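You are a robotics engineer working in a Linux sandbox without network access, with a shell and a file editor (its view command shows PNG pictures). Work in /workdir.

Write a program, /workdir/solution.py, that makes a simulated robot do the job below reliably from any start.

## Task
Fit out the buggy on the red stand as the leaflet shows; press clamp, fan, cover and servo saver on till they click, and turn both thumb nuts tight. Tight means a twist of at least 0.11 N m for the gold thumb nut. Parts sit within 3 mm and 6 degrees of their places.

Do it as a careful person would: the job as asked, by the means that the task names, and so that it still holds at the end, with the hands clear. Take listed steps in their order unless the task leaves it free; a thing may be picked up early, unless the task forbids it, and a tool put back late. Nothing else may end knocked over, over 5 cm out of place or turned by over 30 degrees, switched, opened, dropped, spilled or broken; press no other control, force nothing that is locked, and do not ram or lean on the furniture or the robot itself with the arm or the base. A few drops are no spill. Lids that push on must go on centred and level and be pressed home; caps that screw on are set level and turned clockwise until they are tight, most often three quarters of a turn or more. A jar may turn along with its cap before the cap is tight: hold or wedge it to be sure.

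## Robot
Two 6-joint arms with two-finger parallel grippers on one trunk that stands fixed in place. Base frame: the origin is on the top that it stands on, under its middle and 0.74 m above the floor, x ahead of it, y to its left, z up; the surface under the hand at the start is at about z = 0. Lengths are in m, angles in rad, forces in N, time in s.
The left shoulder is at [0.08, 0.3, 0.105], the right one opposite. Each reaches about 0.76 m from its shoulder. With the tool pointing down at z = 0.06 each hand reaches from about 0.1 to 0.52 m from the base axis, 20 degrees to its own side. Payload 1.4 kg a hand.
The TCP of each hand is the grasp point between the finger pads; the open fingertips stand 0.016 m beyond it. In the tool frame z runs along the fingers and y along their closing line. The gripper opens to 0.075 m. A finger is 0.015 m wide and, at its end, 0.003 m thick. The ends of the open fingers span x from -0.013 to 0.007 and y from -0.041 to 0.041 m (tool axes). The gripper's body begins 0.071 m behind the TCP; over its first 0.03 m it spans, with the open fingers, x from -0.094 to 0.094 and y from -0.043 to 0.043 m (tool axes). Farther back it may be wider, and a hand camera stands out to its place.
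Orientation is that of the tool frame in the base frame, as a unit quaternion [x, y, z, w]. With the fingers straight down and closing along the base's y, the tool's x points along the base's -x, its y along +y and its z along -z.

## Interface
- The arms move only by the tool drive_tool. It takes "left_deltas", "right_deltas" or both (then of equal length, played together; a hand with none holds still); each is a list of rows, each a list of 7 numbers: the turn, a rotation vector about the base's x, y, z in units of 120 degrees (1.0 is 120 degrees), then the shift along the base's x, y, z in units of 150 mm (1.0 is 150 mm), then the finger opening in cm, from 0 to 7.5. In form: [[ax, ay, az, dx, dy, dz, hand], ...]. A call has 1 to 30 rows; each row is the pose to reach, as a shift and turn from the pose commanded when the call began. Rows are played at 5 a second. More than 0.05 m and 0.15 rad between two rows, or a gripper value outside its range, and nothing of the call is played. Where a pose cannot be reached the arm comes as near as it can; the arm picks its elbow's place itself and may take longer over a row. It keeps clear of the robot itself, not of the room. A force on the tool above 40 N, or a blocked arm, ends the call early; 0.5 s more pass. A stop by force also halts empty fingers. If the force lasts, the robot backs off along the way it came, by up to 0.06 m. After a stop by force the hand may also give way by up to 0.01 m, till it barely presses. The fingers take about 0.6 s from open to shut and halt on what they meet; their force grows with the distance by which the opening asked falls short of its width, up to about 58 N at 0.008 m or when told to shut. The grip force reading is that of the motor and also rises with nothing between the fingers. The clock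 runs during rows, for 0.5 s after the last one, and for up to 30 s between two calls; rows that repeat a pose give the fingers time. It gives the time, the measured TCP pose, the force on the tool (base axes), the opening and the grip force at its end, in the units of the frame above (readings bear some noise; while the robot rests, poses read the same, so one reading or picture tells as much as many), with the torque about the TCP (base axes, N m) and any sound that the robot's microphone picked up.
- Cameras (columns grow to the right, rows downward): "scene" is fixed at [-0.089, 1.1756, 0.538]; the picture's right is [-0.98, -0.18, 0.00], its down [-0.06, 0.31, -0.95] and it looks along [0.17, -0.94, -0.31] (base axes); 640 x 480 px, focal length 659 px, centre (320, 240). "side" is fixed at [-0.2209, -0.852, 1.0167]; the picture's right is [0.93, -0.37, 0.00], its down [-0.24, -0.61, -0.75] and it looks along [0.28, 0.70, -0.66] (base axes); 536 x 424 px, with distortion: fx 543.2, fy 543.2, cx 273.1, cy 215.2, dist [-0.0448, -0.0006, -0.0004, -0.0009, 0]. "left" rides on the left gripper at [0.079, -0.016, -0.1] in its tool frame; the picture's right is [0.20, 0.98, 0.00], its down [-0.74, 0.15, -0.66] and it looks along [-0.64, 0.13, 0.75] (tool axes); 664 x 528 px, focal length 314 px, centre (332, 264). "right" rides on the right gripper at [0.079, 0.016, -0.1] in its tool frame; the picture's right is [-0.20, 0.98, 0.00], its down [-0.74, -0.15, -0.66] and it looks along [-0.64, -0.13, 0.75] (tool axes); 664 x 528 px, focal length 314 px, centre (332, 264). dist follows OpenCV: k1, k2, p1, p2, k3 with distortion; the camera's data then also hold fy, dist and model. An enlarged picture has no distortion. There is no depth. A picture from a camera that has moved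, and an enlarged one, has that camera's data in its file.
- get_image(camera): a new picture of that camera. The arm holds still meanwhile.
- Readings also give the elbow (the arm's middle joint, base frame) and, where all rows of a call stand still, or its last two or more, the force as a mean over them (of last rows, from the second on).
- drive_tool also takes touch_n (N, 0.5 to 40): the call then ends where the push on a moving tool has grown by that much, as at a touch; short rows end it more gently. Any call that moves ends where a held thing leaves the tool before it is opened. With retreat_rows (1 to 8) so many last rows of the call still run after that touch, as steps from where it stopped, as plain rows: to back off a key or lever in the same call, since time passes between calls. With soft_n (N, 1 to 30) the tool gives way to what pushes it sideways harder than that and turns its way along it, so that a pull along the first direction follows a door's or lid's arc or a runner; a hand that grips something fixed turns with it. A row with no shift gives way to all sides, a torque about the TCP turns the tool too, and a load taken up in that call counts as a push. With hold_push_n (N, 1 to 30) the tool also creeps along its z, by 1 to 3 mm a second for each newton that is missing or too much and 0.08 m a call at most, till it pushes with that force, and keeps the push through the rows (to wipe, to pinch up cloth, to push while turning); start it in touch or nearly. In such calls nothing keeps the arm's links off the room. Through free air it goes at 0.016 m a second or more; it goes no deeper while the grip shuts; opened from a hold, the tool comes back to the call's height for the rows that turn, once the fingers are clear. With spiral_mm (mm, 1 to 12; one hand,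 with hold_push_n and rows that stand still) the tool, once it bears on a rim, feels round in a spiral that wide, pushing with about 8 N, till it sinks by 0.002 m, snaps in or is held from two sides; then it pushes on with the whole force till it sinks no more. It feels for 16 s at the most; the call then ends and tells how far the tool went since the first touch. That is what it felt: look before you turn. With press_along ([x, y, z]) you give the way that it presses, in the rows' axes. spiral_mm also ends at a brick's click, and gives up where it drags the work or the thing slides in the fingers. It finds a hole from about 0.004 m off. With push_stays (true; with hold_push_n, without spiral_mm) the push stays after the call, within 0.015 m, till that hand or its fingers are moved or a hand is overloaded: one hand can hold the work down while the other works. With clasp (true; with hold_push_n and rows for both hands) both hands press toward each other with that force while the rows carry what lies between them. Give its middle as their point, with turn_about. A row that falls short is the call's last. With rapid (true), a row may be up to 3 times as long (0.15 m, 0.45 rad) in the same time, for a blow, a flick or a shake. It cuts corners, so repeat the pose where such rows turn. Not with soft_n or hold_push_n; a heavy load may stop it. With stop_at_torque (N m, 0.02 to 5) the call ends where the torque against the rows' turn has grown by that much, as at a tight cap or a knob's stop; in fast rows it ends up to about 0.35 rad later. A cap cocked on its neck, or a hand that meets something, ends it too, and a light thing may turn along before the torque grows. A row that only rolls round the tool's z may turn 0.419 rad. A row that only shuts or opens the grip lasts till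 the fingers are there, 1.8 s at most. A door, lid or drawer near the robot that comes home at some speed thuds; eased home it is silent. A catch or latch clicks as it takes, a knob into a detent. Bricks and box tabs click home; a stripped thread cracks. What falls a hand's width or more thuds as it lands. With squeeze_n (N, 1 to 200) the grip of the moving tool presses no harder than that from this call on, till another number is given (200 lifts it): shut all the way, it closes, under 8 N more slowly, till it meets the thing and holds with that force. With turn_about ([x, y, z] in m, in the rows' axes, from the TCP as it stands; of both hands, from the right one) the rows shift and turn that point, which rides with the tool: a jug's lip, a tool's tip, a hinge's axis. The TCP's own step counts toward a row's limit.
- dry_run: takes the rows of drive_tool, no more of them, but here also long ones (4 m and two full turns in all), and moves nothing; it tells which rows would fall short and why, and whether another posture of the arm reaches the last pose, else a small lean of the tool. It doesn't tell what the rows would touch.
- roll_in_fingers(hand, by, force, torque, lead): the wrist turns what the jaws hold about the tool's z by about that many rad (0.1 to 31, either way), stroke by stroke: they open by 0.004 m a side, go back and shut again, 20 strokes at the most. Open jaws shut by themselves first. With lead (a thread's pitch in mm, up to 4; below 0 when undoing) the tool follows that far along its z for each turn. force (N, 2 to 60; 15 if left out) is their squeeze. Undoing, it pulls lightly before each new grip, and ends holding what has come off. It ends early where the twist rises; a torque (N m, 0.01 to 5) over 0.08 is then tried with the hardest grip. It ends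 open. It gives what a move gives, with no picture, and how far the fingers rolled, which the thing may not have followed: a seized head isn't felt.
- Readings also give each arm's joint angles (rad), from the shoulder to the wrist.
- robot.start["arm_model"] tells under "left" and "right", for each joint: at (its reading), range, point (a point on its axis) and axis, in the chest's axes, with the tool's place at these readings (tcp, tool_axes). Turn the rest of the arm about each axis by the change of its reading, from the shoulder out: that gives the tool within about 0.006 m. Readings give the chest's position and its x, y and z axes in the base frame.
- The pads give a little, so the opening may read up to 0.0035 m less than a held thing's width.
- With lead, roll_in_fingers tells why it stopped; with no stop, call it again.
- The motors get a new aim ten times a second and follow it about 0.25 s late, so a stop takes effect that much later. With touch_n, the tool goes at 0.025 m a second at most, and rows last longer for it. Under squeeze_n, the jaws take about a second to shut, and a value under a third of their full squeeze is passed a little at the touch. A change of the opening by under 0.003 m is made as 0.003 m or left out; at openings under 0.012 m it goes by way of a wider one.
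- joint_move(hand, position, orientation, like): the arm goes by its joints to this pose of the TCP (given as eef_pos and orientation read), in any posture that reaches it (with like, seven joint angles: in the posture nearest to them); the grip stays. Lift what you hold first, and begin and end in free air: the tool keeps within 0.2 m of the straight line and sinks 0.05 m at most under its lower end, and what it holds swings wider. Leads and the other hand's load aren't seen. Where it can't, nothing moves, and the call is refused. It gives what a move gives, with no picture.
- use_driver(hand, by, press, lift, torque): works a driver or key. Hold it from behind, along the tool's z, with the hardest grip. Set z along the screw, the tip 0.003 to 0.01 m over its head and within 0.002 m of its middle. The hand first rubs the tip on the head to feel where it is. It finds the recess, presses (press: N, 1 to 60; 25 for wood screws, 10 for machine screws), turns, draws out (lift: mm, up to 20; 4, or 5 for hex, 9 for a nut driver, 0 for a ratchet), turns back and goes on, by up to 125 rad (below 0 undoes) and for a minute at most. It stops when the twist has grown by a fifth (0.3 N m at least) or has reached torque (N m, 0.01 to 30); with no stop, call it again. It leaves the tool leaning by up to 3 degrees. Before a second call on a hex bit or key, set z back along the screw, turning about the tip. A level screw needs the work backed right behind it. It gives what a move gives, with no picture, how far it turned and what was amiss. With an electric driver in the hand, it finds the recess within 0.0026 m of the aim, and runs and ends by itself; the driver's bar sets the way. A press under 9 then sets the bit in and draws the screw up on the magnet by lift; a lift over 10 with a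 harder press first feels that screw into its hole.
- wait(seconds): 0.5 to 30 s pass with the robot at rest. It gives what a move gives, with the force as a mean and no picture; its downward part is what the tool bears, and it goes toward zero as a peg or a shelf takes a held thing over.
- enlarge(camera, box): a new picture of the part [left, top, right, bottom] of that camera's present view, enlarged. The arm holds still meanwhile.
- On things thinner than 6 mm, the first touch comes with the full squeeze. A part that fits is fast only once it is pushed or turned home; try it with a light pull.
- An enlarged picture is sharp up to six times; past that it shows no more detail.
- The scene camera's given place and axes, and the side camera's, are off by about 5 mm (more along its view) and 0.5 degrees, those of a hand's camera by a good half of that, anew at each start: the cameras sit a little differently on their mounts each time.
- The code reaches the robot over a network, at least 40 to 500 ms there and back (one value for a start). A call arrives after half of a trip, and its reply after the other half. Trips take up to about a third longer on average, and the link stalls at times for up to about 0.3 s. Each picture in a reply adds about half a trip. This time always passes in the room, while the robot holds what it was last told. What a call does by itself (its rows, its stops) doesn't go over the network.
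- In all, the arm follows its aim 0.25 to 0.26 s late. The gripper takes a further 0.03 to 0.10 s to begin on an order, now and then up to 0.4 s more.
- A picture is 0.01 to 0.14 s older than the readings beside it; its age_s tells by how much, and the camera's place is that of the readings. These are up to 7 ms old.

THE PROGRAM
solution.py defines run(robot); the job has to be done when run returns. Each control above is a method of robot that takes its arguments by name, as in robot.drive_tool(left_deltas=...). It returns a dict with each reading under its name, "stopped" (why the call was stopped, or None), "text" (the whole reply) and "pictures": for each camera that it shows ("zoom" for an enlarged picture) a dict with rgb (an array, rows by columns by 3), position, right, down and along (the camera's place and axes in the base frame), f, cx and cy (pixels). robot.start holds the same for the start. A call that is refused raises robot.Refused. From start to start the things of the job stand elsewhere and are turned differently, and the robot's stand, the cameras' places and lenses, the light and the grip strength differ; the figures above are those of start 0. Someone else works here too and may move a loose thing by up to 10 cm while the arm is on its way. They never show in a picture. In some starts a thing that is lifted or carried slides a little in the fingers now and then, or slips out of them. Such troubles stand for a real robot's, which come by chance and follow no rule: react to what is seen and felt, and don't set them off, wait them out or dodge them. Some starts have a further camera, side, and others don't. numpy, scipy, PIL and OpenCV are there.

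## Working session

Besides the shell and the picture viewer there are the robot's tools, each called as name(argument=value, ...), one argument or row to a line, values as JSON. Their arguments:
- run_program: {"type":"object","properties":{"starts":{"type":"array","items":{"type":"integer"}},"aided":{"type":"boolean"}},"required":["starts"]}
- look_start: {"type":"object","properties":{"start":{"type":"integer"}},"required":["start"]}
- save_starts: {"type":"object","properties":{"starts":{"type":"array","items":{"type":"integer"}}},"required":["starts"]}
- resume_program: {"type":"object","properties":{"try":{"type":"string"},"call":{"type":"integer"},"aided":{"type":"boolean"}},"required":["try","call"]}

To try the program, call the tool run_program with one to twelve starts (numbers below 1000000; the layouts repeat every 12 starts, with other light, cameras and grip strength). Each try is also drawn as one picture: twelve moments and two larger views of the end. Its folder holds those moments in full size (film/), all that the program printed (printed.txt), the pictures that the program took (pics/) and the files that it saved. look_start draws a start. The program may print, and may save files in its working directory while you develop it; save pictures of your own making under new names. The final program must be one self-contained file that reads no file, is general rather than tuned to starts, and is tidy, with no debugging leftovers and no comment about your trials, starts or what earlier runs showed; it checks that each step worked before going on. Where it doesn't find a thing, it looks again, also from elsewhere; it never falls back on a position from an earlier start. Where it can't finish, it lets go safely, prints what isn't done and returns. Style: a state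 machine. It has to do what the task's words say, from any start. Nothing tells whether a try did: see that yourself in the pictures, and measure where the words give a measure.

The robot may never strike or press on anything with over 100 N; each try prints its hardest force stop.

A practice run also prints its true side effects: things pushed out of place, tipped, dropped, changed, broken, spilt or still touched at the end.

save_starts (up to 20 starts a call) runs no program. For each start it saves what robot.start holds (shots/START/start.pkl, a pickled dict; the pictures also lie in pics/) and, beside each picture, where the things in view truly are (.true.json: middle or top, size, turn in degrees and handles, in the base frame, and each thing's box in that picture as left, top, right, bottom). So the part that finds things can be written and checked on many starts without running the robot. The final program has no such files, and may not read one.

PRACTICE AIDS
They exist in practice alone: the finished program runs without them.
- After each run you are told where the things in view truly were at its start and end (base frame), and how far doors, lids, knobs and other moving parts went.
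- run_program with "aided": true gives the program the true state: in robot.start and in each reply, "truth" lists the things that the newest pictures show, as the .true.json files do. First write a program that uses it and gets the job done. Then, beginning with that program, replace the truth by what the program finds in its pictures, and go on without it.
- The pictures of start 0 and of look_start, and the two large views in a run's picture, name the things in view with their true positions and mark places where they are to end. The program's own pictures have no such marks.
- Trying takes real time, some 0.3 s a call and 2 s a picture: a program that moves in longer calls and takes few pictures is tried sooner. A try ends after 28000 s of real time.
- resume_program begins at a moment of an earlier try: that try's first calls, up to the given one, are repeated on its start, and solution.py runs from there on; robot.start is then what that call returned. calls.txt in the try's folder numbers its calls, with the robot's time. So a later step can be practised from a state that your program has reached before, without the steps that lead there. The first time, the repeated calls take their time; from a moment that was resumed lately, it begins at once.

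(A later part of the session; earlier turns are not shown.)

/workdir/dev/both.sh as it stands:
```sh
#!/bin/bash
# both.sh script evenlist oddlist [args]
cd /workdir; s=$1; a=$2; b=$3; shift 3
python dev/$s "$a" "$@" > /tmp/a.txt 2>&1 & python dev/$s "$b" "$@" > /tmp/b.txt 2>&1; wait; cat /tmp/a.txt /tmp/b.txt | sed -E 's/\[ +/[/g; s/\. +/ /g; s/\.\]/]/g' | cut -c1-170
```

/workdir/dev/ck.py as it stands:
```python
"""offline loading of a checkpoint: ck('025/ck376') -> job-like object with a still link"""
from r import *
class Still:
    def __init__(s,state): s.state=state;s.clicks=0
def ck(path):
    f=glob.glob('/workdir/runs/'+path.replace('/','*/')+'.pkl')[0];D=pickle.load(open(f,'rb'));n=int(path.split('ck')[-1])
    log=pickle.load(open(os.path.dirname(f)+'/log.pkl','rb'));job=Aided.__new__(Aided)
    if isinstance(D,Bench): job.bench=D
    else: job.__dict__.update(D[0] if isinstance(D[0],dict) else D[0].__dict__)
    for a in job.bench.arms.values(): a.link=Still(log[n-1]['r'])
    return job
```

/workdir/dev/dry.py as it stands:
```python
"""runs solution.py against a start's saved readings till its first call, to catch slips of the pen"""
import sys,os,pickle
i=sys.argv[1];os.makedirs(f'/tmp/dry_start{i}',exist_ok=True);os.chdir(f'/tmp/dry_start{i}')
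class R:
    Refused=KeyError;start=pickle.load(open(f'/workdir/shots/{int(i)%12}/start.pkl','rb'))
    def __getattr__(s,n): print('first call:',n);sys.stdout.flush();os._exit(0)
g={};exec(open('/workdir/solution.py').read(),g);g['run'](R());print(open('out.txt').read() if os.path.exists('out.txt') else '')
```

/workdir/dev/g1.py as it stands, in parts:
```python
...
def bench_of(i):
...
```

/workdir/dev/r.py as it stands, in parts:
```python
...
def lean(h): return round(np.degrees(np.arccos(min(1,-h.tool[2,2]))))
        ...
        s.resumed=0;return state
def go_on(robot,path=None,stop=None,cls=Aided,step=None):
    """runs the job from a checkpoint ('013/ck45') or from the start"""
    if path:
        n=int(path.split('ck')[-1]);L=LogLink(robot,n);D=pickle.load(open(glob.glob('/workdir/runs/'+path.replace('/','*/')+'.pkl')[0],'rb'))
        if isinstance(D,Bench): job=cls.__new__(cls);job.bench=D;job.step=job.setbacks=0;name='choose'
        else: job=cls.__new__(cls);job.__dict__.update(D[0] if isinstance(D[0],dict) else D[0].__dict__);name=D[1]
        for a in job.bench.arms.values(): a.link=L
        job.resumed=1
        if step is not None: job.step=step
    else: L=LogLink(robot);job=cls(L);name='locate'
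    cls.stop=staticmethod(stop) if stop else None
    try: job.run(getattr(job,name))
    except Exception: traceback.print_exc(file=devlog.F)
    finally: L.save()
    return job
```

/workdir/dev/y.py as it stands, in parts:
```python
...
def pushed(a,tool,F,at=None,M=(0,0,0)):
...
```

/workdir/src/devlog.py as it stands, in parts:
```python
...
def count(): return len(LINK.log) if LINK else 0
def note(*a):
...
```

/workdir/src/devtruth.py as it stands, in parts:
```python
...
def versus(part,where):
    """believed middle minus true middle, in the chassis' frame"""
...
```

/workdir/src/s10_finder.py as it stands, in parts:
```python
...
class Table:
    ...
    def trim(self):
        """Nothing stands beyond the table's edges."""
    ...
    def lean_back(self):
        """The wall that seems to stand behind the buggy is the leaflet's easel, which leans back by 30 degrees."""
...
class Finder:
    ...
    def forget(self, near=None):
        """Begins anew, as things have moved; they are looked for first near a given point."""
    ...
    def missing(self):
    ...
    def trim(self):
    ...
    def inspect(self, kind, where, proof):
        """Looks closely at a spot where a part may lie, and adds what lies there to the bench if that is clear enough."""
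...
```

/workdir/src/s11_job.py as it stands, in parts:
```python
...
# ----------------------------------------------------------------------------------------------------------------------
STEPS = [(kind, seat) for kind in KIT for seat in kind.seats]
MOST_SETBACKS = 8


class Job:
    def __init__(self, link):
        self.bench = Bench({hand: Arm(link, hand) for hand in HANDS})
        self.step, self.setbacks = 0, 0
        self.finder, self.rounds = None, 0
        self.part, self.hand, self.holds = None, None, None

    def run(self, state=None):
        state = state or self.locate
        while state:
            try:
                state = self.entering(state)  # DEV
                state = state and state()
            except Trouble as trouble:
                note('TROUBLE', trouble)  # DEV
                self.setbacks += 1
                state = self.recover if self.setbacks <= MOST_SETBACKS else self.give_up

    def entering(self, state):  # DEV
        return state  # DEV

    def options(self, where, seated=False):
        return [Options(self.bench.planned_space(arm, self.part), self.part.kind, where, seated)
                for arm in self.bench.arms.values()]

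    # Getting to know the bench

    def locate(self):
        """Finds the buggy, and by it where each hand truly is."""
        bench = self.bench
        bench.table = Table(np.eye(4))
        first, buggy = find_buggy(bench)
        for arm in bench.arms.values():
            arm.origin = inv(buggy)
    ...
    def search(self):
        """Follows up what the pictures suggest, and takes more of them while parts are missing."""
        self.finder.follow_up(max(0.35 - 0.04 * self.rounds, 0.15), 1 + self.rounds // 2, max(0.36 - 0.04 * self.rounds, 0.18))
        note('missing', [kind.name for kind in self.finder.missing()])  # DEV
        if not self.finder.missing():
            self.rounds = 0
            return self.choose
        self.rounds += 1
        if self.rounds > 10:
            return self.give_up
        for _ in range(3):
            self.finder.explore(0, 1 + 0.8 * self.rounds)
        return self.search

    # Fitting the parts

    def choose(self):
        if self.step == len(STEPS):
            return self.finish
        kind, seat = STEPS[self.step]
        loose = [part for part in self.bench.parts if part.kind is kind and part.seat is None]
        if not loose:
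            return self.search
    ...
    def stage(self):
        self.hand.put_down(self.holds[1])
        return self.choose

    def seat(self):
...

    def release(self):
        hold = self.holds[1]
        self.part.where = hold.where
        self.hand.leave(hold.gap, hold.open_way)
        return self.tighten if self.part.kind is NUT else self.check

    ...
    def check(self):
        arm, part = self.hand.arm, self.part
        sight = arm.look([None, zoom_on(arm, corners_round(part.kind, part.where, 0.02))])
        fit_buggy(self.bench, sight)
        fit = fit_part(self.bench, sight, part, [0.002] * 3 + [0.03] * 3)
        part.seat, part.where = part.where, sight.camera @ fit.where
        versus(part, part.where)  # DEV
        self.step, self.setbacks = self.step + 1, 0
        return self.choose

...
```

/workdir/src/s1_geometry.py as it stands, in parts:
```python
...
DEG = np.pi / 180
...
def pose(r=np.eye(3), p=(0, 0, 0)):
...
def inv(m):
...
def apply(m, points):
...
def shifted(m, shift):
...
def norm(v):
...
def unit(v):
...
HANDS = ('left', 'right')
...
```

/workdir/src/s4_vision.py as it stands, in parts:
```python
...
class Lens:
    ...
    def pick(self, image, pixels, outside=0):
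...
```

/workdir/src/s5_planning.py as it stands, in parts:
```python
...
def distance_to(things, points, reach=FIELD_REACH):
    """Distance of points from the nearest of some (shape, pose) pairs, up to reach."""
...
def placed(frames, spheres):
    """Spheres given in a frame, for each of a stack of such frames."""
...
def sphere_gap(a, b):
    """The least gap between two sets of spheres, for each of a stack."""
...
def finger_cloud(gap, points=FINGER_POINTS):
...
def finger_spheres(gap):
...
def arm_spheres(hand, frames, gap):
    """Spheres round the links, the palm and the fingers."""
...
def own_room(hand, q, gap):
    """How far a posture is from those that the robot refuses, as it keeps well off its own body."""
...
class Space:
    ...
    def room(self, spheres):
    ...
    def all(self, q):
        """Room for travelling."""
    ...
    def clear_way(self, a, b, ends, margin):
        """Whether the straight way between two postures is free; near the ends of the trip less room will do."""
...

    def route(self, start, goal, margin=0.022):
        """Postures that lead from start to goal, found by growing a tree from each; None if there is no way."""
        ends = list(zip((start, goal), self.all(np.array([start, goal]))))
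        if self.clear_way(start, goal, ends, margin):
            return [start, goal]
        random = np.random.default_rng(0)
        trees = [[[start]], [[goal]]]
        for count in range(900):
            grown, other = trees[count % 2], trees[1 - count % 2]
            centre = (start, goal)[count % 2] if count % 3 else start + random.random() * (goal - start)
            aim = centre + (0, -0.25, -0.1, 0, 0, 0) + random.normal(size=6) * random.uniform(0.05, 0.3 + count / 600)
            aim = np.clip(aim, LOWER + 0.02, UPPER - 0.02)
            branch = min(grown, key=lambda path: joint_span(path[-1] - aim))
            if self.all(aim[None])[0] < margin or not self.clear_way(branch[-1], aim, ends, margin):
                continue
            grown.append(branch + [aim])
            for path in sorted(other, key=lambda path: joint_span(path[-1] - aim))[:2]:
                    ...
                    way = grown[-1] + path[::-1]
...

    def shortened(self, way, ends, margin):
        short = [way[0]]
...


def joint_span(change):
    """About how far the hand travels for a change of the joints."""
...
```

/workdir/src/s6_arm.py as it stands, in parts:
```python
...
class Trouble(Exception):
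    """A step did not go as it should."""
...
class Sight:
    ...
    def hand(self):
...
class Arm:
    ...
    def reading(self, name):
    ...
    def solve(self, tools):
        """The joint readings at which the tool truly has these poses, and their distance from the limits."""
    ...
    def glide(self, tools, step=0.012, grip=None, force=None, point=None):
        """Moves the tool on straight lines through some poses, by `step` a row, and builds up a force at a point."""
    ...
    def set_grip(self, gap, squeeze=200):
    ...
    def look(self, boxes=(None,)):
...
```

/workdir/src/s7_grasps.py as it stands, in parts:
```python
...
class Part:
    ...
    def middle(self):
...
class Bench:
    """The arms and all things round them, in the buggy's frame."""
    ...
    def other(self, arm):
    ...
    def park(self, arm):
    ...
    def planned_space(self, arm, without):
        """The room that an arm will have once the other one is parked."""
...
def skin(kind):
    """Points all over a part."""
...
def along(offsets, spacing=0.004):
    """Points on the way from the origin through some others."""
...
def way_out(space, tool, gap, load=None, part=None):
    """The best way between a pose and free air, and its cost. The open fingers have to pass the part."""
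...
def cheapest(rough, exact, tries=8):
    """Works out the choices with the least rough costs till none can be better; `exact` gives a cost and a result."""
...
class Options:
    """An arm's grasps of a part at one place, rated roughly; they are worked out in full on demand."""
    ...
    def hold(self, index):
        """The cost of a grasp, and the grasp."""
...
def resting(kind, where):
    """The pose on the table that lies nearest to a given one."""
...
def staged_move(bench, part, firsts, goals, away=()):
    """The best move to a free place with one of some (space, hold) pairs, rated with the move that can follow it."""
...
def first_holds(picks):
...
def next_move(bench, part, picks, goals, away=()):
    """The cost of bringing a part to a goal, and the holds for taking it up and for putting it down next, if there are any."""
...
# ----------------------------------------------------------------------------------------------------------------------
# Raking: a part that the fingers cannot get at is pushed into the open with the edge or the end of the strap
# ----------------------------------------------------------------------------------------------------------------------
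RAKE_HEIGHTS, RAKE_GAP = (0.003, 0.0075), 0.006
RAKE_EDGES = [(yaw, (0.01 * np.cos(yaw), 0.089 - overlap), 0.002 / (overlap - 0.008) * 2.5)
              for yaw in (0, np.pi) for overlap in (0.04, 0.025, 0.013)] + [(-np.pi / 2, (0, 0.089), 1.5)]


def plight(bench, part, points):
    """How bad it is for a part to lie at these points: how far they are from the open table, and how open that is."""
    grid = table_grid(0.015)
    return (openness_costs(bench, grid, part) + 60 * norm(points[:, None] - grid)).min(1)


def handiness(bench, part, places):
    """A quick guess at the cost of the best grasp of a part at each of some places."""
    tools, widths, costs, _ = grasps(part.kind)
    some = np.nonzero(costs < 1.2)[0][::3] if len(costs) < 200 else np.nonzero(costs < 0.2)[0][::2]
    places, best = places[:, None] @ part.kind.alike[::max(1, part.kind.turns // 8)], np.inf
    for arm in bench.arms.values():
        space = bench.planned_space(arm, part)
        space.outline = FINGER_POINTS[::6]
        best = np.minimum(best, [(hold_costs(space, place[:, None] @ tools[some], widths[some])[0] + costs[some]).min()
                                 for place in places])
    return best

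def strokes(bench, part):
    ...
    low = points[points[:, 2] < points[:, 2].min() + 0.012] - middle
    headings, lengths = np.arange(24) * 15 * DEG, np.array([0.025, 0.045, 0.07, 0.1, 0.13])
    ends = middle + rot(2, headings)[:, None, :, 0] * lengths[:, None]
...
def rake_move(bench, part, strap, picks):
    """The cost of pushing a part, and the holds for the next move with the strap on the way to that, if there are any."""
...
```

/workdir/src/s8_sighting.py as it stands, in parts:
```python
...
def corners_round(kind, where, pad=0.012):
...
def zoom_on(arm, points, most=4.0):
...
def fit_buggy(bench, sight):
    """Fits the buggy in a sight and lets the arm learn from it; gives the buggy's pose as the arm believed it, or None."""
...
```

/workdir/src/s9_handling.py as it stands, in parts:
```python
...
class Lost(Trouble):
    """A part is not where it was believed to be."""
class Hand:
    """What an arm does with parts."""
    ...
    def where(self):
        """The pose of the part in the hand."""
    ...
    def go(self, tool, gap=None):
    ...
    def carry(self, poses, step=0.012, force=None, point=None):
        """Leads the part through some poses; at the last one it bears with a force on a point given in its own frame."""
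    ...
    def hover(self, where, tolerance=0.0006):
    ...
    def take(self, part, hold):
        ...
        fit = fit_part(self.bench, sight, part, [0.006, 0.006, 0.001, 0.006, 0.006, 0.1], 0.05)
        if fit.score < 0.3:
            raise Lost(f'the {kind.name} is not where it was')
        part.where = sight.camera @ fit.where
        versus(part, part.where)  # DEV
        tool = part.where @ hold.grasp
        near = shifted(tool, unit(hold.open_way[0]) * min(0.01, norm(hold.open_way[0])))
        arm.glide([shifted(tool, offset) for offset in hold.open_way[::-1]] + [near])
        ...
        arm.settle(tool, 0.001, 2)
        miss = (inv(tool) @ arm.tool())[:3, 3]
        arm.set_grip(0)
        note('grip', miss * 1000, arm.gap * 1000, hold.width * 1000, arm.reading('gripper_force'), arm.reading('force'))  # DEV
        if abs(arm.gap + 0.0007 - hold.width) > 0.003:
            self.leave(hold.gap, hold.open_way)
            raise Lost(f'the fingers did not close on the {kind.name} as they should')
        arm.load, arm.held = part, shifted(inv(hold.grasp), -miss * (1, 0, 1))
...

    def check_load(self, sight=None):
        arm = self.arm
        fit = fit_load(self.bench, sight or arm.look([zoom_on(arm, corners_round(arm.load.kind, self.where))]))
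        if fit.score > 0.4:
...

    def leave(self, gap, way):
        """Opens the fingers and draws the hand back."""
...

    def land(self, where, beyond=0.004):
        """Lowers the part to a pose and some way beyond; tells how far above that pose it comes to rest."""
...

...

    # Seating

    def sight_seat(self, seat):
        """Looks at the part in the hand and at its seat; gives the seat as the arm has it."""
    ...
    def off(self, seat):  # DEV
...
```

```bash
cd /workdir && python - <<'E'
p='src/s9_handling.py';s=open(p).read()
def rep(a,b):
    global s
    assert s.count(a)==1,a
    s=s.replace(a,b)
rep('''        if fit.score < 0.3:
            raise Lost(f'the {kind.name} is not where it was')
        part.where = sight.camera @ fit.where
        versus(part, part.where)  # DEV
        tool = part.where @ hold.grasp
''','''        if fit.points > 40:
            if fit.score < 0.3:
                raise Lost(f'the {kind.name} is not where it was')
            part.where = sight.camera @ fit.where
        versus(part, part.where)  # DEV
        tool = part.where @ hold.grasp
''')
rep('''        miss = (inv(tool) @ arm.tool())[:3, 3]
        arm.set_grip(0)
''','''        miss = (inv(tool) @ arm.tool())[:3, 3]
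        if norm(miss) > 0.005:
            note('miss', miss * 1000, arm.reading('force'))  # DEV
            raise Trouble(f'the fingers do not get round the {kind.name}')
        arm.set_grip(0)
''')
rep('''        if abs(arm.gap + 0.0007 - hold.width) > 0.003:
            self.leave(hold.gap, hold.open_way)
''','''        if not self.grips(hold):
            self.leave(hold.gap, hold.open_way)
''')
rep('''    def check_load(self, sight=None):
        arm = self.arm
''','''    def grips(self, hold):
        return abs(self.arm.gap + 0.0007 - hold.width) < 0.003

    def check_load(self, sight=None):
        arm = self.arm
        if arm.gap < 0.003:
            raise Lost(f'the {arm.load.kind.name} has left the fingers')
''')
rep('''    def land(self, where''','''    def back_off(self):
        """Draws the hand, and what it holds, into free air."""
        arm, space = self.arm, self.bench.space(self.arm)
        if space.all(arm.q[None])[0] < 0.008:
            tool, load = arm.tool(), apply(arm.held, skin(arm.load.kind)) if arm.load else finger_cloud(arm.gap, FINGER_EDGES)
            way = way_out(space, tool, arm.gap, load)[1] or [unit(Z - tool[:3, 2]) * 0.03]
            arm.glide([shifted(tool, offset) for offset in way], 0.006)

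    def land(self, where''')
rep('''    # Seating

''','''    # Raking

    def rake(self, sweep):
        """Pushes a part along with the strap, bit by bit for as long as it yields, and comes back the same way."""
        arm, part = self.arm, sweep.pushed
        self.go(shifted(sweep.tool, sweep.loaded_way[-1]))
        sight = arm.look([None, zoom_on(arm, corners_round(STRAP, self.where))])
        self.check_load(sight)
        world = fit_buggy(self.bench, sight)
        start = sweep.where if world is None else world @ sweep.where
        way = [shifted(start, offset) for offset in sweep.loaded_way]
        self.carry(way[::-1], 0.008)
        self.hover(start, 0.001)
        for offset in along([sweep.shift], 0.025):
            self.carry([shifted(start, offset)], 0.006, unit(offset) * 0.5 * part.kind.weight, apply(inv(start), part.middle))
            note('raked', offset * 1000, *self.off(shifted(start, offset)))  # DEV
            if (shifted(start, offset) - self.where)[:3, 3] @ unit(offset) > 0.012:
                break
        part.where = shifted(part.where, unit(sweep.shift) * max((self.where - start)[:3, 3] @ unit(sweep.shift) - RAKE_GAP, 0))
        self.carry([start, *way], 0.01)

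    # Seating

''')
open(p,'w').write(s)

p='src/s11_job.py';s=open(p).read()
a=s.index('STEPS = [');b=s.index('    def entering(')
s=s[:a]+'''STEPS = [(kind, seat) for kind in KIT for seat in kind.seats]
MOST_SETBACKS, MOST_RAKINGS, HARD_RAKING = 10, 8, 15


class Job:
    def __init__(self, link):
        self.bench = Bench({hand: Arm(link, hand) for hand in HANDS})
        self.step, self.setbacks, self.rakings = 0, 0, 0
        self.finder, self.rounds, self.wanted = None, 0, [MOTOR]
        self.part, self.hand, self.holds, self.stuck = None, None, None, None

    def run(self, state=None):
        state = state or self.locate
        while state:
            try:
                state = self.entering(state)  # DEV
                state = state and state()
            except Trouble as trouble:
                note('TROUBLE', trouble)  # DEV
                self.trouble, self.setbacks = trouble, self.setbacks + 1
                state = self.recover if self.setbacks <= MOST_SETBACKS else self.give_up

'''+s[b:]
a=s.index('    def options(');b=s.index('    # Getting to know')
s=s[:a]+'''    def loose(self, kind):
        return [part for part in self.bench.parts if part.kind is kind and part.seat is None]

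    def options(self, part, seat=None):
        """Each arm's grasps of a part where it lies, or on a seat."""
        return [Options(self.bench.planned_space(arm, part), part.kind, part.where if seat is None else seat, seat is not None)
                for arm in self.bench.arms.values()]

    def seat_options(self, part):
        return self.options(part, part.kind.seats[sum(other.kind is part.kind for other in self.bench.parts if other.seat is not None)])

'''+s[b:]
a=s.index("        if not self.finder.missing():\n");b=s.index("        for _ in range(3):\n            self.finder.explore")
s=s[:a]+'''        if not set(self.finder.missing()) & set(KIT if self.rounds < 4 and self.step == 0 else self.wanted):
            self.rounds = 0
            return self.choose
        self.rounds += 1
        if self.rounds > 10:
            self.trouble = Trouble('not all parts can be found')
            return self.give_up
'''+s[b:]
a=s.index('    # Fitting the parts');b=s.index('    def release(')
s=s[:a]+'''    # Choosing what to do next

    def choose(self):
        """Goes for the next part of the leaflet. The nuts have to be within the fingers' reach while the strap is still loose."""
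        if self.step == len(STEPS):
            return self.finish
        kind = STEPS[self.step][0]
        self.wanted = [NUT, STRAP] if kind is STRAP else [kind]
        if set(self.wanted) & set(self.finder.missing()):
            return self.search
        for part in sum(map(self.loose, self.wanted), [])[:None if kind is STRAP else 1]:
            picks = self.options(part)
            hard = min(cheapest(pick.costs, pick.hold)[0] for pick in picks) > WORST_HOLD
            if hard and STRAP not in (part.kind, *[p.kind for p in self.bench.parts if p.seat is not None]) and self.rakings < MOST_RAKINGS:
                self.stuck, self.wanted = part, self.wanted + [STRAP]
                return self.free if self.loose(STRAP) else self.search
        move = next_move(self.bench, part, picks, self.seat_options(part))[1]
        if move is None:
            raise Trouble(f'there is no way to take the {kind.name}')
        return self.begin(part, move)

    def free(self):
        """Goes for the strap to rake a part into the open, or first for a neighbour that is in the way of that."""
        stuck, strap = self.stuck, self.loose(STRAP)[0]
        self.rakings += 1
        cost, move = rake_move(self.bench, stuck, strap, self.options(strap))
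        note('rake', stuck.kind.name, stuck.middle * 1000, cost)  # DEV
        if cost > HARD_RAKING:
            gaps = {part: distance_to([part.thing], apply(stuck.where, skin(stuck.kind)), 0.1).min()
                    for part in self.bench.parts if part.seat is None and part not in (stuck, strap)}
            for part in sorted((part for part in gaps if gaps[part] < 0.09), key=gaps.get):
                clearing_cost, clearing = staged_move(self.bench, part, first_holds(self.options(part)),
                                                      self.seat_options(part), [stuck.middle])
                if clearing_cost < cost:
                    return self.begin(part, clearing)
        if move is None:
            self.rakings = MOST_RAKINGS
            return self.choose
        return self.begin(strap, move)

    def begin(self, part, move):
        self.part, self.holds, self.hand = part, move, Hand(self.bench, move[0].arm)
        first, last = self.holds  # DEV
        note('MOVE', part.kind.name, first.arm.hand, first.cost, np.arccos(min(1, -first.tool[2, 2])) / DEG, '>', last.cost, np.arccos(min(1, -last.tool[2, 2])) / DEG, 'seat' if getattr(last, 'seated', 0) else last.where[:3, 3] * 1000, getattr(last, 'shift', 0) * 1000, 'tip', apply(first.grasp, TIP) * 1000, 'w', first.width * 1000)  # DEV
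        return self.take

    # Moving and fitting parts

    def take(self):
        self.hand.take(self.part, self.holds[0])
        goal = self.holds[1]
        return self.rake if isinstance(goal, Sweep) else self.seat if goal.seated else self.put_down

    def put_down(self):
        self.hand.put_down(self.holds[1])
        return self.choose

    def rake(self):
        """Makes the stroke, lays the strap aside, and looks where the part has got to."""
        sweep = self.holds[1]
        try:
            self.hand.rake(sweep)
        finally:
            self.pushed = sweep.pushed
        return self.set_aside

    def set_aside(self):
        """Finds a free place for what the hand holds."""
        space, away = self.bench.planned_space(self.hand.arm, self.part), [self.pushed.middle] if self.pushed else []
        move = staged_move(self.bench, self.part, [(space, self.holds[0])], self.seat_options(self.part), away)[1]
        if move is None:
            raise Trouble(f'there is no free place for the {self.part.kind.name}')
        self.holds = move
        note('aside', move[1].cost, move[1].where[:3, 3] * 1000)  # DEV
        return self.put_down

    def follow(self):
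        """Looks where a part has been pushed to."""
        part, self.pushed = self.pushed, None
        self.bench.parts.remove(part)
        self.finder.forget(part.middle)
        self.finder.inspect(part.kind, part.where, 0.36)
        return self.choose

    def seat(self):
        self.hand.seat(self.holds[1])
        return self.release

'''+s[b:]
s=s.replace('''        self.hand.put_down(self.holds[1])
        return self.choose
''','''        self.hand.put_down(self.holds[1])
        return self.follow if self.pushed else self.choose
''').replace('''        """Makes the stroke, lays the strap aside, and looks where the part has got to."""
        sweep = self.holds[1]
        try:
            self.hand.rake(sweep)
        finally:
            self.pushed = sweep.pushed
''','''        self.pushed = self.holds[1].pushed
        self.hand.rake(self.holds[1])
''').replace("self.part, self.hand, self.holds, self.stuck = None, None, None, None","self.part, self.hand, self.holds, self.stuck, self.pushed, self.trouble = [None] * 6")
a=s.index('        self.step, self.setbacks = self.step + 1, 0')
s=s[:a]+'''        self.step, self.setbacks, self.rakings = self.step + 1, 0, 0
        for arm in self.bench.arms.values():
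            arm.failures = []
        return self.choose

    # Setbacks and the end

    def recover(self):
        """Gets the hand clear, lays aside what it still holds, and looks anew for a part that is lost."""
        if self.finder is None:
            return self.locate
        if self.hand is None:
            return self.search
        arm, part = self.hand.arm, self.part
        arm.failures.append(arm.tool())
        if arm.load and self.hand.grips(self.holds[0]):
            self.hand.back_off()
            return self.set_aside
        near = apply(self.hand.where, part.kind.shape.middle) if arm.load else part.middle
        arm.load = None
        arm.set_grip(max(arm.gap, self.holds[0].gap))
        self.hand.back_off()
        self.hand = None
        if part.seat is None:
            self.bench.parts.remove(part)
            self.finder.forget(near)
            self.finder.inspect(part.kind, resting(part.kind, part.where), 0.36)
        return self.follow if self.pushed else self.choose

    def give_up(self):
        return None

    def finish(self):
        for arm in self.bench.arms.values():
            self.bench.park(arm)
        note('FINISHED')  # DEV
        return None
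'''
open(p,'w').write(s)
p='dev/g6.py';s=open(p).read()
open(p,'w').write('''"""the whole plan offline, with raking: the job's own choices, moves done by magic"""
from g1 import *
class Dry(Job):
    def take(s):
        a,g=s.holds;p=s.part;t=f'{p.kind.name[:7]} {a.arm.hand[0]} {a.cost:.1f}/{lean(a)}>{g.cost:.1f}/{lean(g)}'
        if isinstance(g,Sweep):
            x=g.pushed;print('  rake',x.kind.name[:7],(x.middle[:2]*1000).round(),t,'z',round(g.where[2,3]*1000),'by',(g.shift[:2]*1000).round(),f'{time.time()-s.t:.0f}s',flush=True)
            x.where=shifted(x.where,g.shift-unit(g.shift)*RAKE_GAP);s.pushed=x;s.hand=Hand(s.bench,a.arm);s.set_aside();s.pushed=None;p.where=s.holds[1].where
        elif g.seated:
            if a.cost>5 or g.cost>6: print('  seat',t,flush=True)
            p.where=p.seat=g.where;s.step+=1;s.rakings=0
        else: p.where=resting(p.kind,g.where);print('  move',t,(p.middle[:2]*1000).round(),f'{time.time()-s.t:.0f}s',flush=True)
        s.t=time.time();return s.choose
    def recover(s):
        print('  TROUBLE',s.trouble);k,seat=STEPS[s.step];p=s.loose(k)[0];p.where=p.seat=seat;s.step+=1;s.rakings=0;return s.choose
    def finish(s): pass
def dry(b,step=0):
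    j=Dry.__new__(Dry);j.bench=b;j.step=step;j.setbacks=j.rakings=0;j.pushed=None;j.t=time.time();j.finder=types.SimpleNamespace(missing=lambda:[]);j.run(j.choose)
if __name__=='__main__':
  for i in eval(sys.argv[1]): print('layout',i,flush=True);dry(bench_of(i))
''')
E
grep -n "FIELD_REACH" src/s2_shapes.py | head -3; (time dev/both.sh g6.py "[0]" "[8]") 2>&1 | tail -50
```

```text
14:FIELD_REACH = 0.08
71:        """Distance of points in the body's frame from it, up to FIELD_REACH; below zero inside."""
75:        return np.where(box > near.clip(0), np.minimum(box, FIELD_REACH), near)
layout 0
  move motor r 1.6/12>0.8/12 [153 -15] 8s
  move clamp r 1.5/30>2.4/42 [-250 -160] 10s
  move cover l 0.0/0>0.0/0 [-150 15] 15s
  move thumb n l 0.0/0>0.0/0 [150 290] 41s
  rake receive [5 146] strap l 0.7/24>9.0/24 z 3 by [-102 -27] 12s
  rake receive [-92 120] strap l 0.4/12>4.3/12 z 3 by [-31 0] 13s
  rake pack [-134 -129] strap r 0.0/0>2.4/0 z 3 by [-22 22] 14s
  move pack r 5.1/6>0.0/6 [-225 -160] 6s
  rake thumb n [-16 -128] strap r 0.6/12>5.3/12 z 3 by [-131 -35] 11s
layout 8
  rake motor [117 -157] strap r 0.0/0>6.3/0 z 3 by [27 15] 11s
  move motor l 3.0/24>2.0/24 [-176 -15] 8s
  move clamp r 2.0/30>2.5/42 [-276 15] 15s
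  move speed c l 2.1/24>1.3/24 [25 240] 9s
  rake fan [-201 138] strap l 0.3/12>9.1/12 z 8 by [36 -36] 15s
  move servo l 0.0/6>0.0/6 [150 40] 9s
  move pack r 1.0/6>0.0/6 [-225 -10] 10s
  move thumb n r 0.0/0>0.0/0 [-100 -235] 13s

real	3m8.373s
user	5m33.137s
sys	0m4.643s
```

```bash
cd /workdir && python - <<'E'
p='src/s11_job.py';s=open(p).read()
s=s.replace('''            self.rounds = 0
            return self.choose
''','''            self.rounds = 0
            if not self.finder.missing():
                self.finder.forget()
            return self.choose
''')
open(p,'w').write(s)
p='dev/r.py';s=open(p).read()
s=s.replace('''        job.resumed=1
''','''        job.resumed=1;mend(job)
''').replace('''def go_on(''','''def mend(job):
    """attributes that older checkpoints lack"""
    for k,v in dict(rakings=0,wanted=[MOTOR],stuck=None,pushed=None,trouble=None).items(): job.__dict__.setdefault(k,v)
    for a in job.bench.arms.values(): a.__dict__.setdefault('failures',[])
    t=job.bench.table
    if not hasattr(t,'beyond'): t.beyond=np.zeros_like(t.bare);t.trim();t.lean_back();job.finder.forget()
def go_on(''')
open(p,'w').write(s)
p='dev/ck.py';s=open(p).read()
s=s.replace("    return job","    mend(job);return job");open(p,'w').write(s)
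E
cat > solution.py <<'E'
import sys;sys.path.insert(0,'/workdir/dev')
from r import *
def run(robot): go_on(robot,'034_start35/ck139',stop=lambda j,n:j.step==3)
E
```

```text
(no output)
```

resume_program(
  try="034_start35",
  call=139,
  aided=true,
)

```text
start 35: the program ran to its end; ended at 892 s after 160 calls; force stops 0; side effects: buggy strap is still touched; picture: runs/035_start35/film.png
truly, at the start (base frame, m): silver buggy motor middle [0.269, -0.157, 0.018], turned -8.0 degrees; orange speed controller middle [0.31, -0.077, 0.012], turned 32.0 degrees; purple receiver middle [0.428, 0.025, 0.008], turned 163.0 degrees; red banded servo middle [0.185, 0.246, 0.021], turned -100.0 degrees; long stick pack middle [0.117, -0.137, 0.012], turned -33.0 degrees; blue battery strap middle [0.368, -0.269, 0.007], turned 89.0 degrees; red finned motor clamp middle [0.448, -0.23, 0.013], turned 95.0 degrees; black cooling fan middle [0.272, 0.206, 0.006], turned -175.0 degrees; clear receiver cover middle [0.162, 0.324, 0.01], turned -164.0 degrees; white servo saver middle [0.37, -0.011, 0.006], turned 55.0 degrees; gold thumb nut middle [0.378, 0.317, 0.006], turned -20.0 degrees; gold thumb nut middle [0.384, -0.087, 0.006], turned 109.0 degrees; club address label middle [0.45, -0.358, 0.075], turned -90.0 degrees; label feeder middle [0.476, -0.358, 0.038], turned -90.0 degrees; front right buggy wheel middle [0.357, 0.175, 0.062], turned to -0.0 degrees (shut 0.0, open 360.0); boxed shocks middle [0.292, -0.32, 0.011], turned -90.0 degrees
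truly, at the end (base frame, m): silver buggy motor middle [0.303, -0.023, 0.063], turned 0.0 degrees; orange speed controller middle [0.165, -0.042, 0.012], turned 30.0 degrees; purple receiver middle [0.428, 0.025, 0.008], turned 163.0 degrees; red banded servo middle [0.185, 0.246, 0.021], turned -100.0 degrees; long stick pack middle [0.117, -0.137, 0.012], turned -33.0 degrees; blue battery strap middle [0.302, -0.208, 0.05], turned -60.0 degrees; red finned motor clamp middle [0.3, -0.023, 0.077], turned 90.0 degrees; black cooling fan middle [0.272, 0.206, 0.006], turned -175.0 degrees; clear receiver cover middle [0.162, 0.324, 0.01], turned -164.0 degrees; white servo saver middle [0.37, -0.011, 0.006], turned 55.0 degrees; gold thumb nut middle [0.378, 0.317, 0.006], turned -20.0 degrees; gold thumb nut middle [0.384, -0.087, 0.006], turned 109.0 degrees; boxed shocks middle [0.292, -0.32, 0.011], turned -90.0 degrees; rear right buggy wheel middle [0.357, -0.085, 0.062], turned to -0.0 degrees (shut 0.0, open 360.0); boxed motor middle [0.195, -0.32, 0.02], turned -90.0 degrees; rear left buggy wheel middle [0.183, -0.085, 0.062], turned to -0.0 degrees (shut 0.0, open 360.0)
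truly, parts that move: front right buggy wheel turns from 0 (shut) to 360 (open) degrees: -0 at the start, -0 to -0 on the way, -0 at the end; front left buggy wheel turns from 0 (shut) to 360 (open) degrees: -0 at the start, -0 to -0 on the way, -0 at the end; rear right buggy wheel turns from 0 (shut) to 360 (open) degrees: -0 at the start, -0 to -0 on the way, -0 at the end; rear left buggy wheel turns from 0 (shut) to 360 (open) degrees: -0 at the start, -0 to -0 on the way, -0 at the end; brown spares carton left bottom flap turns from 90 (shut) to 0 (open) degrees: 0 at the start, 0 to 0 on the way, 0 at the end; brown spares carton left wall turns from 90 (shut) to 0 (open) degrees: 2 at the start, 2 to 2 on the way, 2 at the end; brown spares carton front bottom flap turns from 90 (shut) to 0 (open) degrees: 0 at the start, 0 to 0 on the way, 0 at the end
```

```bash
cd /workdir; grep -v "buggy \(left\|right\)" runs/035_start35/out.txt | cut -c1-190
```

```text
139 10s MOVE motor right 0.23 6.0 > 2.27 6.0 seat 0 tip [0 0 13.0] w 36.0
142 17s part motor 0.51 620 [0.13 0.43 -0.76] [-0.06 -0.48 -0.05]
142 17s    truth motor at [-1 -202.0 18.0] yaw -8.0 tilt 0 | error [-0.87 0.76 -0.72] 0.25
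147 19s grip [0.35 0 0.21] 35.1 36.0 50.1 [0.7 -0.2 3.0]
148 20s lifted 35.1 [0.5 0.4 -2.9] [0.09 -0.48 -1.1]
149 21s CHECKPOINT seat 0
151 24s load motor 0.83 553 [-1.33 -0.02 0.92] [-0.08 -0.65 -0.06]
154 26s load motor 0.92 499 [-0.14 -0.01 0.2] [-0.08 -0.01 -0.02]
154 27s    truth motor at [33.0 -70.0 93.0] yaw 0 tilt 1 | error [0.95 -0.18 -2.43] 0.53
161 32s laid [0.79 1.36 1.64 0.06 -0.15 0.23] [0.6 0.4 1.6]
166 35s part motor 0.87 377 [0.99 0.33 -1.67] [-0.05 -1.32 0.39]
166 35s    truth motor at [33.0 -67.0 63.0] yaw 0 tilt 0 | error [1.17 -0.63 -2.07] 0.39
167 36s CHECKPOINT choose 1
167 41s MOVE clamp right 0.43 18.0 > 0.39 18.0 [-153.0 -26.7 12.9] 0 tip [0 0 3.5] w 43.8
169 44s part clamp 0.95 340 [1 -1.01 -0.29] [-0.12 0.03 0.06]
169 44s    truth clamp at [178.0 -275.0 13.0] yaw -175.0 tilt 90 | error [0.78 0.19 -0.4] 72.9
174 47s grip [0.85 0.23 1.06] 42.5 43.8 49.8 [0.8 1.3 -0.2]
175 48s lifted 42.5 [0.7 0.3 -0.1] [0.7 0.15 -0.82]
177 51s load clamp 0.95 307 [-1.65 0.07 0.02] [0.09 0.37 1.06]
183 55s put down -0.45 [0.2 -1.4 6.0]
187 56s CHECKPOINT choose 1
187 65s MOVE clamp left 1.58 36.0 > 1.58 36.0 [-204.2 66.5 4.0] 0 tip [0 0 3.5] w 43.8
190 71s part clamp 0.9 475 [-0.04 -1.79 -1.08] [-0.06 0.05 0]
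190 71s    truth clamp at [-150.0 -12.0 13.0] yaw -100.0 tilt 90 | error [0.82 0.83 -1.2] -30.1
194 73s grip [1.04 0.12 0.19] 42.6 43.8 50.2 [0.2 0.7 1.8]
195 74s lifted 42.6 [-0.3 0.1 -2.4] [0.24 1.24 -1.26]
197 78s load clamp 0.9 547 [-0.58 -0.05 -1.33] [-0.41 -0.76 0.02]
203 81s put down -0.36 [-1.3 -0.7 3.4]
207 83s CHECKPOINT choose 1
207 85s MOVE clamp left 0.04 6.0 > 0.8 6.0 seat 0 tip [0 0 25.0] w 25.8
209 88s part clamp 0.99 392 [-5.1 0.84 -0.65] [0.15 -0.02 0.13]
209 88s    truth clamp at [-203.0 66.0 17.0] yaw 160.0 tilt 0 | error [0.75 -0.21 -0.65] 0.15
213 90s grip [0.23 -0.32 0.32] 25.0 25.8 49.4 [-0.9 0 0.5]
214 91s lifted 25.0 [-0.5 -0.8 -2.1] [0.36 1.34 -1.34]
215 92s CHECKPOINT seat 1
217 94s load clamp 0.87 342 [-0.14 0.13 -0.21] [-0.25 -0.45 0.46]
220 97s load clamp 0.95 321 [-0.06 -0.1 0.04] [0.03 -0.06 0.34]
220 98s    truth clamp at [30.0 -66.0 105.0] yaw -180.0 tilt 1 | error [0.17 -0.53 -0.93] -0.21
229 104s laid [-0.58 -0.64 1.57 -0.16 -0.24 -0.3] [3.4 -2.7 4.8]
230 105s press 9 [0.04 0.21 -1.19 -0.04 0.13 0.14] [-0.7 1.3 5.4]
231 105s press 15 [-0.48 -0.1 -1.47 0.21 0.12 -0.07] [0 1.4 11.7]
232 106s press 21 [0.06 0.23 -2.15 0.11 0.18 0.12] [1.1 -1.2 16.5]
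233 107s    HEARD snap None
233 107s press 27 [-0.38 0.26 -4.0 0.36 0.21 -0.05] [1.7 0.2 21.2]
239 112s part clamp 0.97 403 [0.09 -0.24 -0.27] [0.48 -0.16 0.33]
239 112s    truth clamp at [30.0 -68.0 77.0] yaw -180.0 tilt 0 | error [0.04 -0.38 -0.77] 0.32
240 113s CHECKPOINT choose 2
240 132s rake speed controller [40.0 -120.5 11.4] 10.3
240 132s MOVE strap right 0.85 12.0 > 9.5 12.0 [78.9 -184.5 3.0] [-136.0 0 0] tip [0 13.0 5.0] w 11.5
243 139s part strap 0.97 607 [-0.79 -0.16 -1.01] [-0.02 -0.01 -0.31]
243 139s    truth strap at [98.0 -314.0 7.0] yaw 179.0 tilt 0 | error [0.88 0.86 -1.01] 0.17
246 140s grip [0.42 0.04 -0.8] 11.1 11.5 49.5 [0.8 0.8 2.9]
247 141s lifted 11.1 [1.2 0.1 -0.3] [0.09 -0.57 -1.28]
251 146s load strap 0.97 395 [0.23 -0.01 -0.06] [-0.03 -0.09 0.06]
255 150s raked [-22.7 0 0] [-0.76 -0.22 0.93 0.08 -0.02 0.27] [2.1 1 -1.8]
256 151s raked [-45.3 0 0] [-0.29 -0.68 1.08 -0.04 0.07 0.46] [1.8 -0.1 0]
257 152s raked [-68.0 0 0] [-0.63 -0.64 0.73 -0.13 -0.07 0.37] [2.2 -0.6 0.1]
258 153s raked [-90.7 0 0] [1.5 0.48 2.03 0.1 -0.49 0.43] [1.2 0 -0.3]
259 154s raked [-113.3 0 0] [2.28 0.89 2.16 0.05 -0.91 0.44] [1.9 0.2 -0.3]
260 155s raked [-136.0 0 0] [2.49 1.42 2.65 0.29 -0.81 0.25] [2.1 -0.8 0.9]
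261 160s aside 0.85 [-175.0 65.0 0]
263 165s load strap 0.95 381 [-0.33 -0.05 0.22] [-0.08 -0.06 -0.17]
269 169s put down -0.04 [-0.3 0.2 4.2]
276 180s part speed controller 0.71 546 [0.61 -2.02 -0.71] [-0.06 0.14 -13.7]
276 180s    cand speed_controller 0.67 0.71 546 TURNED [1.94 -0.88] 89
276 183s part speed controller 0.8 502 [0.98 -1.48 -0.87] [-0.09 0.25 -11.6]
276 183s    cand speed_controller 0.65 0.8 502 TRUE [2.13 -1.13] 1
276 187s part speed controller 0.69 571 [2.26 -0.27 -0.47] [-0.02 0.1 -22.6]
276 187s    cand speed_controller 0.65 0.69 571 TURNED [1.65 -0.63] 89
276 190s part speed controller 0.3 593 [1.99 1.47 -0.2] [0.04 0.08 10.7]
276 190s    cand speed_controller 0.57 0.3 593 TURNED [0.23 7.3] 58
276 190s identified 0.64 speed controller
277 193s CHECKPOINT choose 2
277 199s rake speed controller [-79.9 -117.1 11.4] 5.2
277 199s MOVE strap right 0.18 12.0 > 5.1 12.0 [-20.9 -219.2 3.0] [-25.5 44.2 0] tip [0 0 5.0] w 11.5
280 203s part strap 0.97 551 [-1.52 -0.39 -0.13] [0.07 0.07 0.09]
280 203s    truth strap at [-177.0 64.0 7.0] yaw 60.0 tilt 0 | error [0.4 0.83 -0.13] -0.09
285 205s grip [0.48 -0.6 0.07] 11.1 11.5 49.9 [0.5 -0.6 1.5]
286 206s lifted 11.1 [0.3 -0.6 -0.6] [0.99 0.76 -2.69]
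289 210s load strap 0.96 371 [-0.01 -0.07 0.19] [-0.01 0.11 0.11]
295 215s raked [-8.5 14.7 0] [0.42 0.44 2.06 0.19 -0.43 0.18] [2.8 -0.6 -0.2]
296 215s raked [-17.0 29.4 0] [0.68 0.53 1.55 0.3 -0.29 0.26] [1.4 -0.2 0.6]
297 216s raked [-25.5 44.2 0] [1.17 0.19 1.61 0.25 -0.34 0.28] [3.5 0.5 0.3]
298 221s aside 0.26 [-200.0 90.0 0]
298 246s TROUBLE the right arm has no free way
298 248s aside 0.26 [-200.0 90.0 0]
298 269s TROUBLE the right arm has no free way
298 271s aside 0.26 [-200.0 90.0 0]
298 289s TROUBLE the right arm has no free way
298 290s aside 0.26 [-200.0 90.0 0]
298 306s TROUBLE the right arm has no free way
298 308s aside 0.26 [-200.0 90.0 0]
298 324s TROUBLE the right arm has no free way
298 326s aside 0.26 [-200.0 90.0 0]
298 346s TROUBLE the right arm has no free way
298 348s aside 0.26 [-200.0 90.0 0]
298 365s TROUBLE the right arm has no free way
298 367s aside 0.26 [-200.0 90.0 0]
298 391s TROUBLE the right arm has no free way
298 393s aside 0.26 [-200.0 90.0 0]
298 407s TROUBLE the right arm has no free way
298 408s aside 0.26 [-200.0 90.0 0]
298 423s TROUBLE the right arm has no free way
298 424s aside 0.26 [-200.0 90.0 0]
298 447s TROUBLE the right arm has no free way
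299 458s CHECKPOINT give_up 2
```

```bash
cd /workdir && cat > /tmp/t.py <<'E'
import sys;sys.path[:0]=['/workdir/dev','/workdir/src']
from ck import *
j=ck('035/ck299');b=j.bench;a=j.hand.arm;h=j.holds[1]
q1=a.solve(shifted(h.tool,h.loaded_way[-1]))[0];q0=a.q;print(q0,q1,h.loaded_way)
sp=b.space(a)
Q=np.linspace(q0,q1,15)
def parts(q):
    tools=a.tool(q);load=placed(tools,sp.load);links=np.concatenate(arm_spheres(a.hand,a.frames(q),0)[:2],-2)
    frames=a.frames(q);upper,fore,wrist,neck,palm,fingers=arm_spheres(a.hand,frames,sp.gap);L=np.concatenate([fore,wrist,neck],-2);outer=np.concatenate([palm,fingers],-2)
    return np.array([sp.room(palm),sp.room(L)-.006,2*own_room(a.hand,q,sp.gap),sphere_gap(outer,upper),sphere_gap(outer,fore)-.004,sphere_gap(np.concatenate([upper,L,outer],-2),sp.other)-.02,sp.room(placed(tools,finger_spheres(sp.gap)))+.003,sp.room(load),sphere_gap(load,sp.other)-.01,sphere_gap(load,links)]).T
print((parts(Q)*1000).round());print(a.tool(Q)[:,:3,3])
print(b.other(a).q,PARKED)
E
python /tmp/t.py
```

```text
[ 0.0752  0.177   1.9395  1.1956 -0.1797  1.1101] [ 1.7141  0.6052  1.312   1.2929  0.2118 -1.6082] [array([-0.0092, -0.0016,  0.044 ])]
[[ 46. 119. 100. 167.  65. 420.  45.  22. 440. 206.]
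 [115. 120. 100. 170.  65. 395.  44.  19. 423. 207.]
 [ 50. 121. 100. 157.  66. 379.  40.  15. 416. 191.]
 [ 30. 122. 100. 138.  67. 372.  20.  16. 417. 179.]
 [ 17.  21. 100. 123.  68. 371.  -6. -11. 423. 172.]
 [ 15.  12. 100. 114.  68. 344. -15.  -8. 412. 173.]
 [ 15.  18. 100. 112.  69. 303. -19. -11. 365. 180.]
 [ 22.  33. 100. 118.  69. 260.  -9.  -4. 316. 190.]
 [ 37. 124. 100. 130.  69. 212.  -6.  -2. 270. 208.]
 [ 42. 123. 100. 149.  69. 161.  -2.  -3. 228. 208.]
 [ 47. 123. 100. 170.  68. 109.  -6.  -3. 193. 208.]
 [ 40. 122. 100. 192.  67.  61.  12.  -3. 163. 207.]
 [ 51. 122. 100. 213.  67.  23.  36.  -3. 149. 207.]
 [ 59. 121.  78. 224.  66.   7.  46.   5. 154. 206.]
 [ 50.  24.  66. 228.  65.  25.  47.  21. 138. 206.]]
[[ 0.0326 -0.2578  0.0627]
 [ 0.0256 -0.2356  0.0621]
 [ 0.0183 -0.2149  0.0613]
 [ 0.0111 -0.1948  0.0605]
 [ 0.004  -0.1745  0.0598]
 [-0.0032 -0.1534  0.0593]
 [-0.0111 -0.1307  0.059 ]
 [-0.0204 -0.106   0.059 ]
 [-0.0324 -0.0791  0.0593]
 [-0.0481 -0.0503  0.0599]
 [-0.0687 -0.0202  0.0607]
 [-0.095   0.01    0.0617]
 [-0.1277  0.0392  0.0627]
 [-0.1671  0.0656  0.0637]
 [-0.213   0.0877  0.0646]]
[ 0.9125 -0.2864  1.1901  1.3004  0.0121  0.0089] {'left': array([ 0.9, -0.3,  1.2,  1.3,  0. ,  0. ]), 'right': array([-0.9, -0.3,  1.2,  1.3,  0. ,  0. ])}
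```

```bash
cd /workdir && python - <<'E'
p='src/s5_planning.py';s=open(p).read()
a=s.index('    def route(');b=s.index('    def shortened(')
s=s[:a]+'''    def route(self, start, goal):
        """Postures that lead from start to goal with as much room as is easily had; None if there is no way."""
        ends = list(zip((start, goal), self.all(np.array([start, goal]))))
        for margin, tries in ((0.022, 150), (0.014, 250), (0.008, 800)):
            way = self.joined([self.climbs(q, ends, margin) for q in (start, goal)], ends, margin, tries)
            if way:
                return self.shortened(way, ends, margin)
        return None

    def climbs(self, q, ends, margin):
        """The ways from a posture straight up to several heights, as far as they are free."""
        ways = [[q]]
        for higher, reach in zip(*self.arm.solve(shifted(self.arm.tool(q), Z * [[0.03], [0.07], [0.12]]))):
            if reach < 0.01 or not self.clear_way(ways[-1][-1], higher, ends, margin):
                break
            ways.append(ways[-1] + [higher])
        return ways

    def joined(self, trees, ends, margin, tries):
        """Grows two trees of ways till they meet."""
        for out, back in sorted(itertools.product(*trees), key=lambda pair: len(pair[0] + pair[1])):
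            if self.clear_way(out[-1], back[-1], ends, margin):
                return out + back[::-1]
        (start, _), (goal, _) = ends
        random = np.random.default_rng(tries)
        for count in range(tries):
            grown, other = trees[count % 2], trees[1 - count % 2]
            centre = grown[random.integers(len(grown))][-1] if count % 3 else start + random.random() * (goal - start)
            aim = centre + (0, -0.15, 0, 0, 0, 0) + random.normal(size=6) * random.uniform(0.05, 0.3 + count / 600)
            aim = np.clip(aim, LOWER + 0.02, UPPER - 0.02)
            branch = min(grown, key=lambda path: joint_span(path[-1] - aim))
            if self.all(aim[None])[0] < margin or not self.clear_way(branch[-1], aim, ends, margin):
                continue
            grown.append(branch + [aim])
            for path in sorted(other, key=lambda path: joint_span(path[-1] - aim))[:2]:
                if self.clear_way(aim, path[-1], ends, margin):
                    way = grown[-1] + path[::-1]
                    return way[::-1] if count % 2 else way
        return None

'''+s[b:]
s=s.replace('''        for margin, tries in ((0.022, 150)''','''        if self.clear_way(start, goal, ends, 0.022):
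            return [start, goal]
        for margin, tries in ((0.022, 150)''')
open(p,'w').write(s)
p='src/s7_grasps.py';s=open(p).read()
s=s.replace("np.array([0.025, 0.045, 0.07, 0.1, 0.13])","np.array([0.025, 0.045, 0.07, 0.1, 0.135, 0.175])")
open(p,'w').write(s)
E
cat >> /tmp/t.py <<'E'
t=time.time();w=sp.route(q0,q1);print(np.array(w),time.time()-t,[sp.all(np.linspace(a,b,20)).min() for a,b in zip(w,w[1:])])
E
python /tmp/t.py | tail -7
```

```text
 [-0.0481 -0.0503  0.0599]
 [-0.0687 -0.0202  0.0607]
 [-0.095   0.01    0.0617]
 [-0.1277  0.0392  0.0627]
 [-0.1671  0.0656  0.0637]
 [-0.213   0.0877  0.0646]]
[ 0.9125 -0.2864  1.1901  1.3004  0.0121  0.0089] {'left': array([ 0.9, -0.3,  1.2,  1.3,  0. ,  0. ]), 'right': array([-0.9, -0.3,  1.2,  1.3,  0. ,  0. ])}Traceback (most recent call last):
  File "/tmp/t.py", line 13, in <module>
    t=time.time();w=sp.route(q0,q1);print(np.array(w),time.time()-t,[sp.all(np.linspace(a,b,20)).min() for a,b in zip(w,w[1:])])
                    ~~~~~~~~^^^^^^^
  File "/workdir/src/s5_planning.py", line 114, in route
    way = self.joined([self.climbs(q, ends, margin) for q in (start, goal)], ends, margin, tries)
                       ~~~~~~~~~~~^^^^^^^^^^^^^^^^^
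  File "/workdir/src/s5_planning.py", line 122, in climbs
    for higher, reach in zip(*self.arm.solve(shifted(self.arm.tool(q), Z * [[0.03], [0.07], [0.12]]))):
                                             ~~~~~~~^^^^^^^^^^^^^^^^^^^^^^^^^^^^^^^^^^^^^^^^^^^^^^^^
  File "/workdir/src/s1_geometry.py", line 81, in shifted
    out[..., :3, 3] += shift
ValueError: non-broadcastable output operand with shape (3,) doesn't match the broadcast shape (3,3)
```

```bash
cd /workdir && sed -n 76,84p src/s1_geometry.py && python - <<'E'
p='src/s5_planning.py';s=open(p).read()
s=s.replace("shifted(self.arm.tool(q), Z * [[0.03], [0.07], [0.12]])","pose(p=Z * [[0.03], [0.07], [0.12]]) @ self.arm.tool(q)")
open(p,'w').write(s)
E
python /tmp/t.py | tail -5
```

```text
    return change @ change.T


def shifted(m, shift):
    out = m.copy()
    out[..., :3, 3] += shift
    return out


[[ 0.0752  0.177   1.9395  1.1956 -0.1797  1.1101]
 [ 0.3178 -0.0425  1.431   1.2667  0.0709  0.6551]
 [ 1.7469  0.283   1.0737  1.4559 -0.0445 -1.5115]
 [ 1.7543  0.4739  1.2125  1.4752  0.2996 -1.6002]
 [ 1.7141  0.6052  1.312   1.2929  0.2118 -1.6082]] 3.2703254222869873 [np.float64(0.021649159491062164), np.float64(0.015559733510017396), np.float64(0.015559733510017396), np.float64(0.021321343258023262)]
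```

```bash
cd /workdir && cat > solution.py <<'E'
import sys;sys.path.insert(0,'/workdir/dev')
from r import *
def run(robot): go_on(robot)
E
python dev/dry.py 46; (nohup sh -c 'for i in $(seq 1 40); do sleep 45; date; top -b -n1 -H | head -22; done' > /tmp/top.txt 2>&1 &)
```

```text
first call: drive_tool
```

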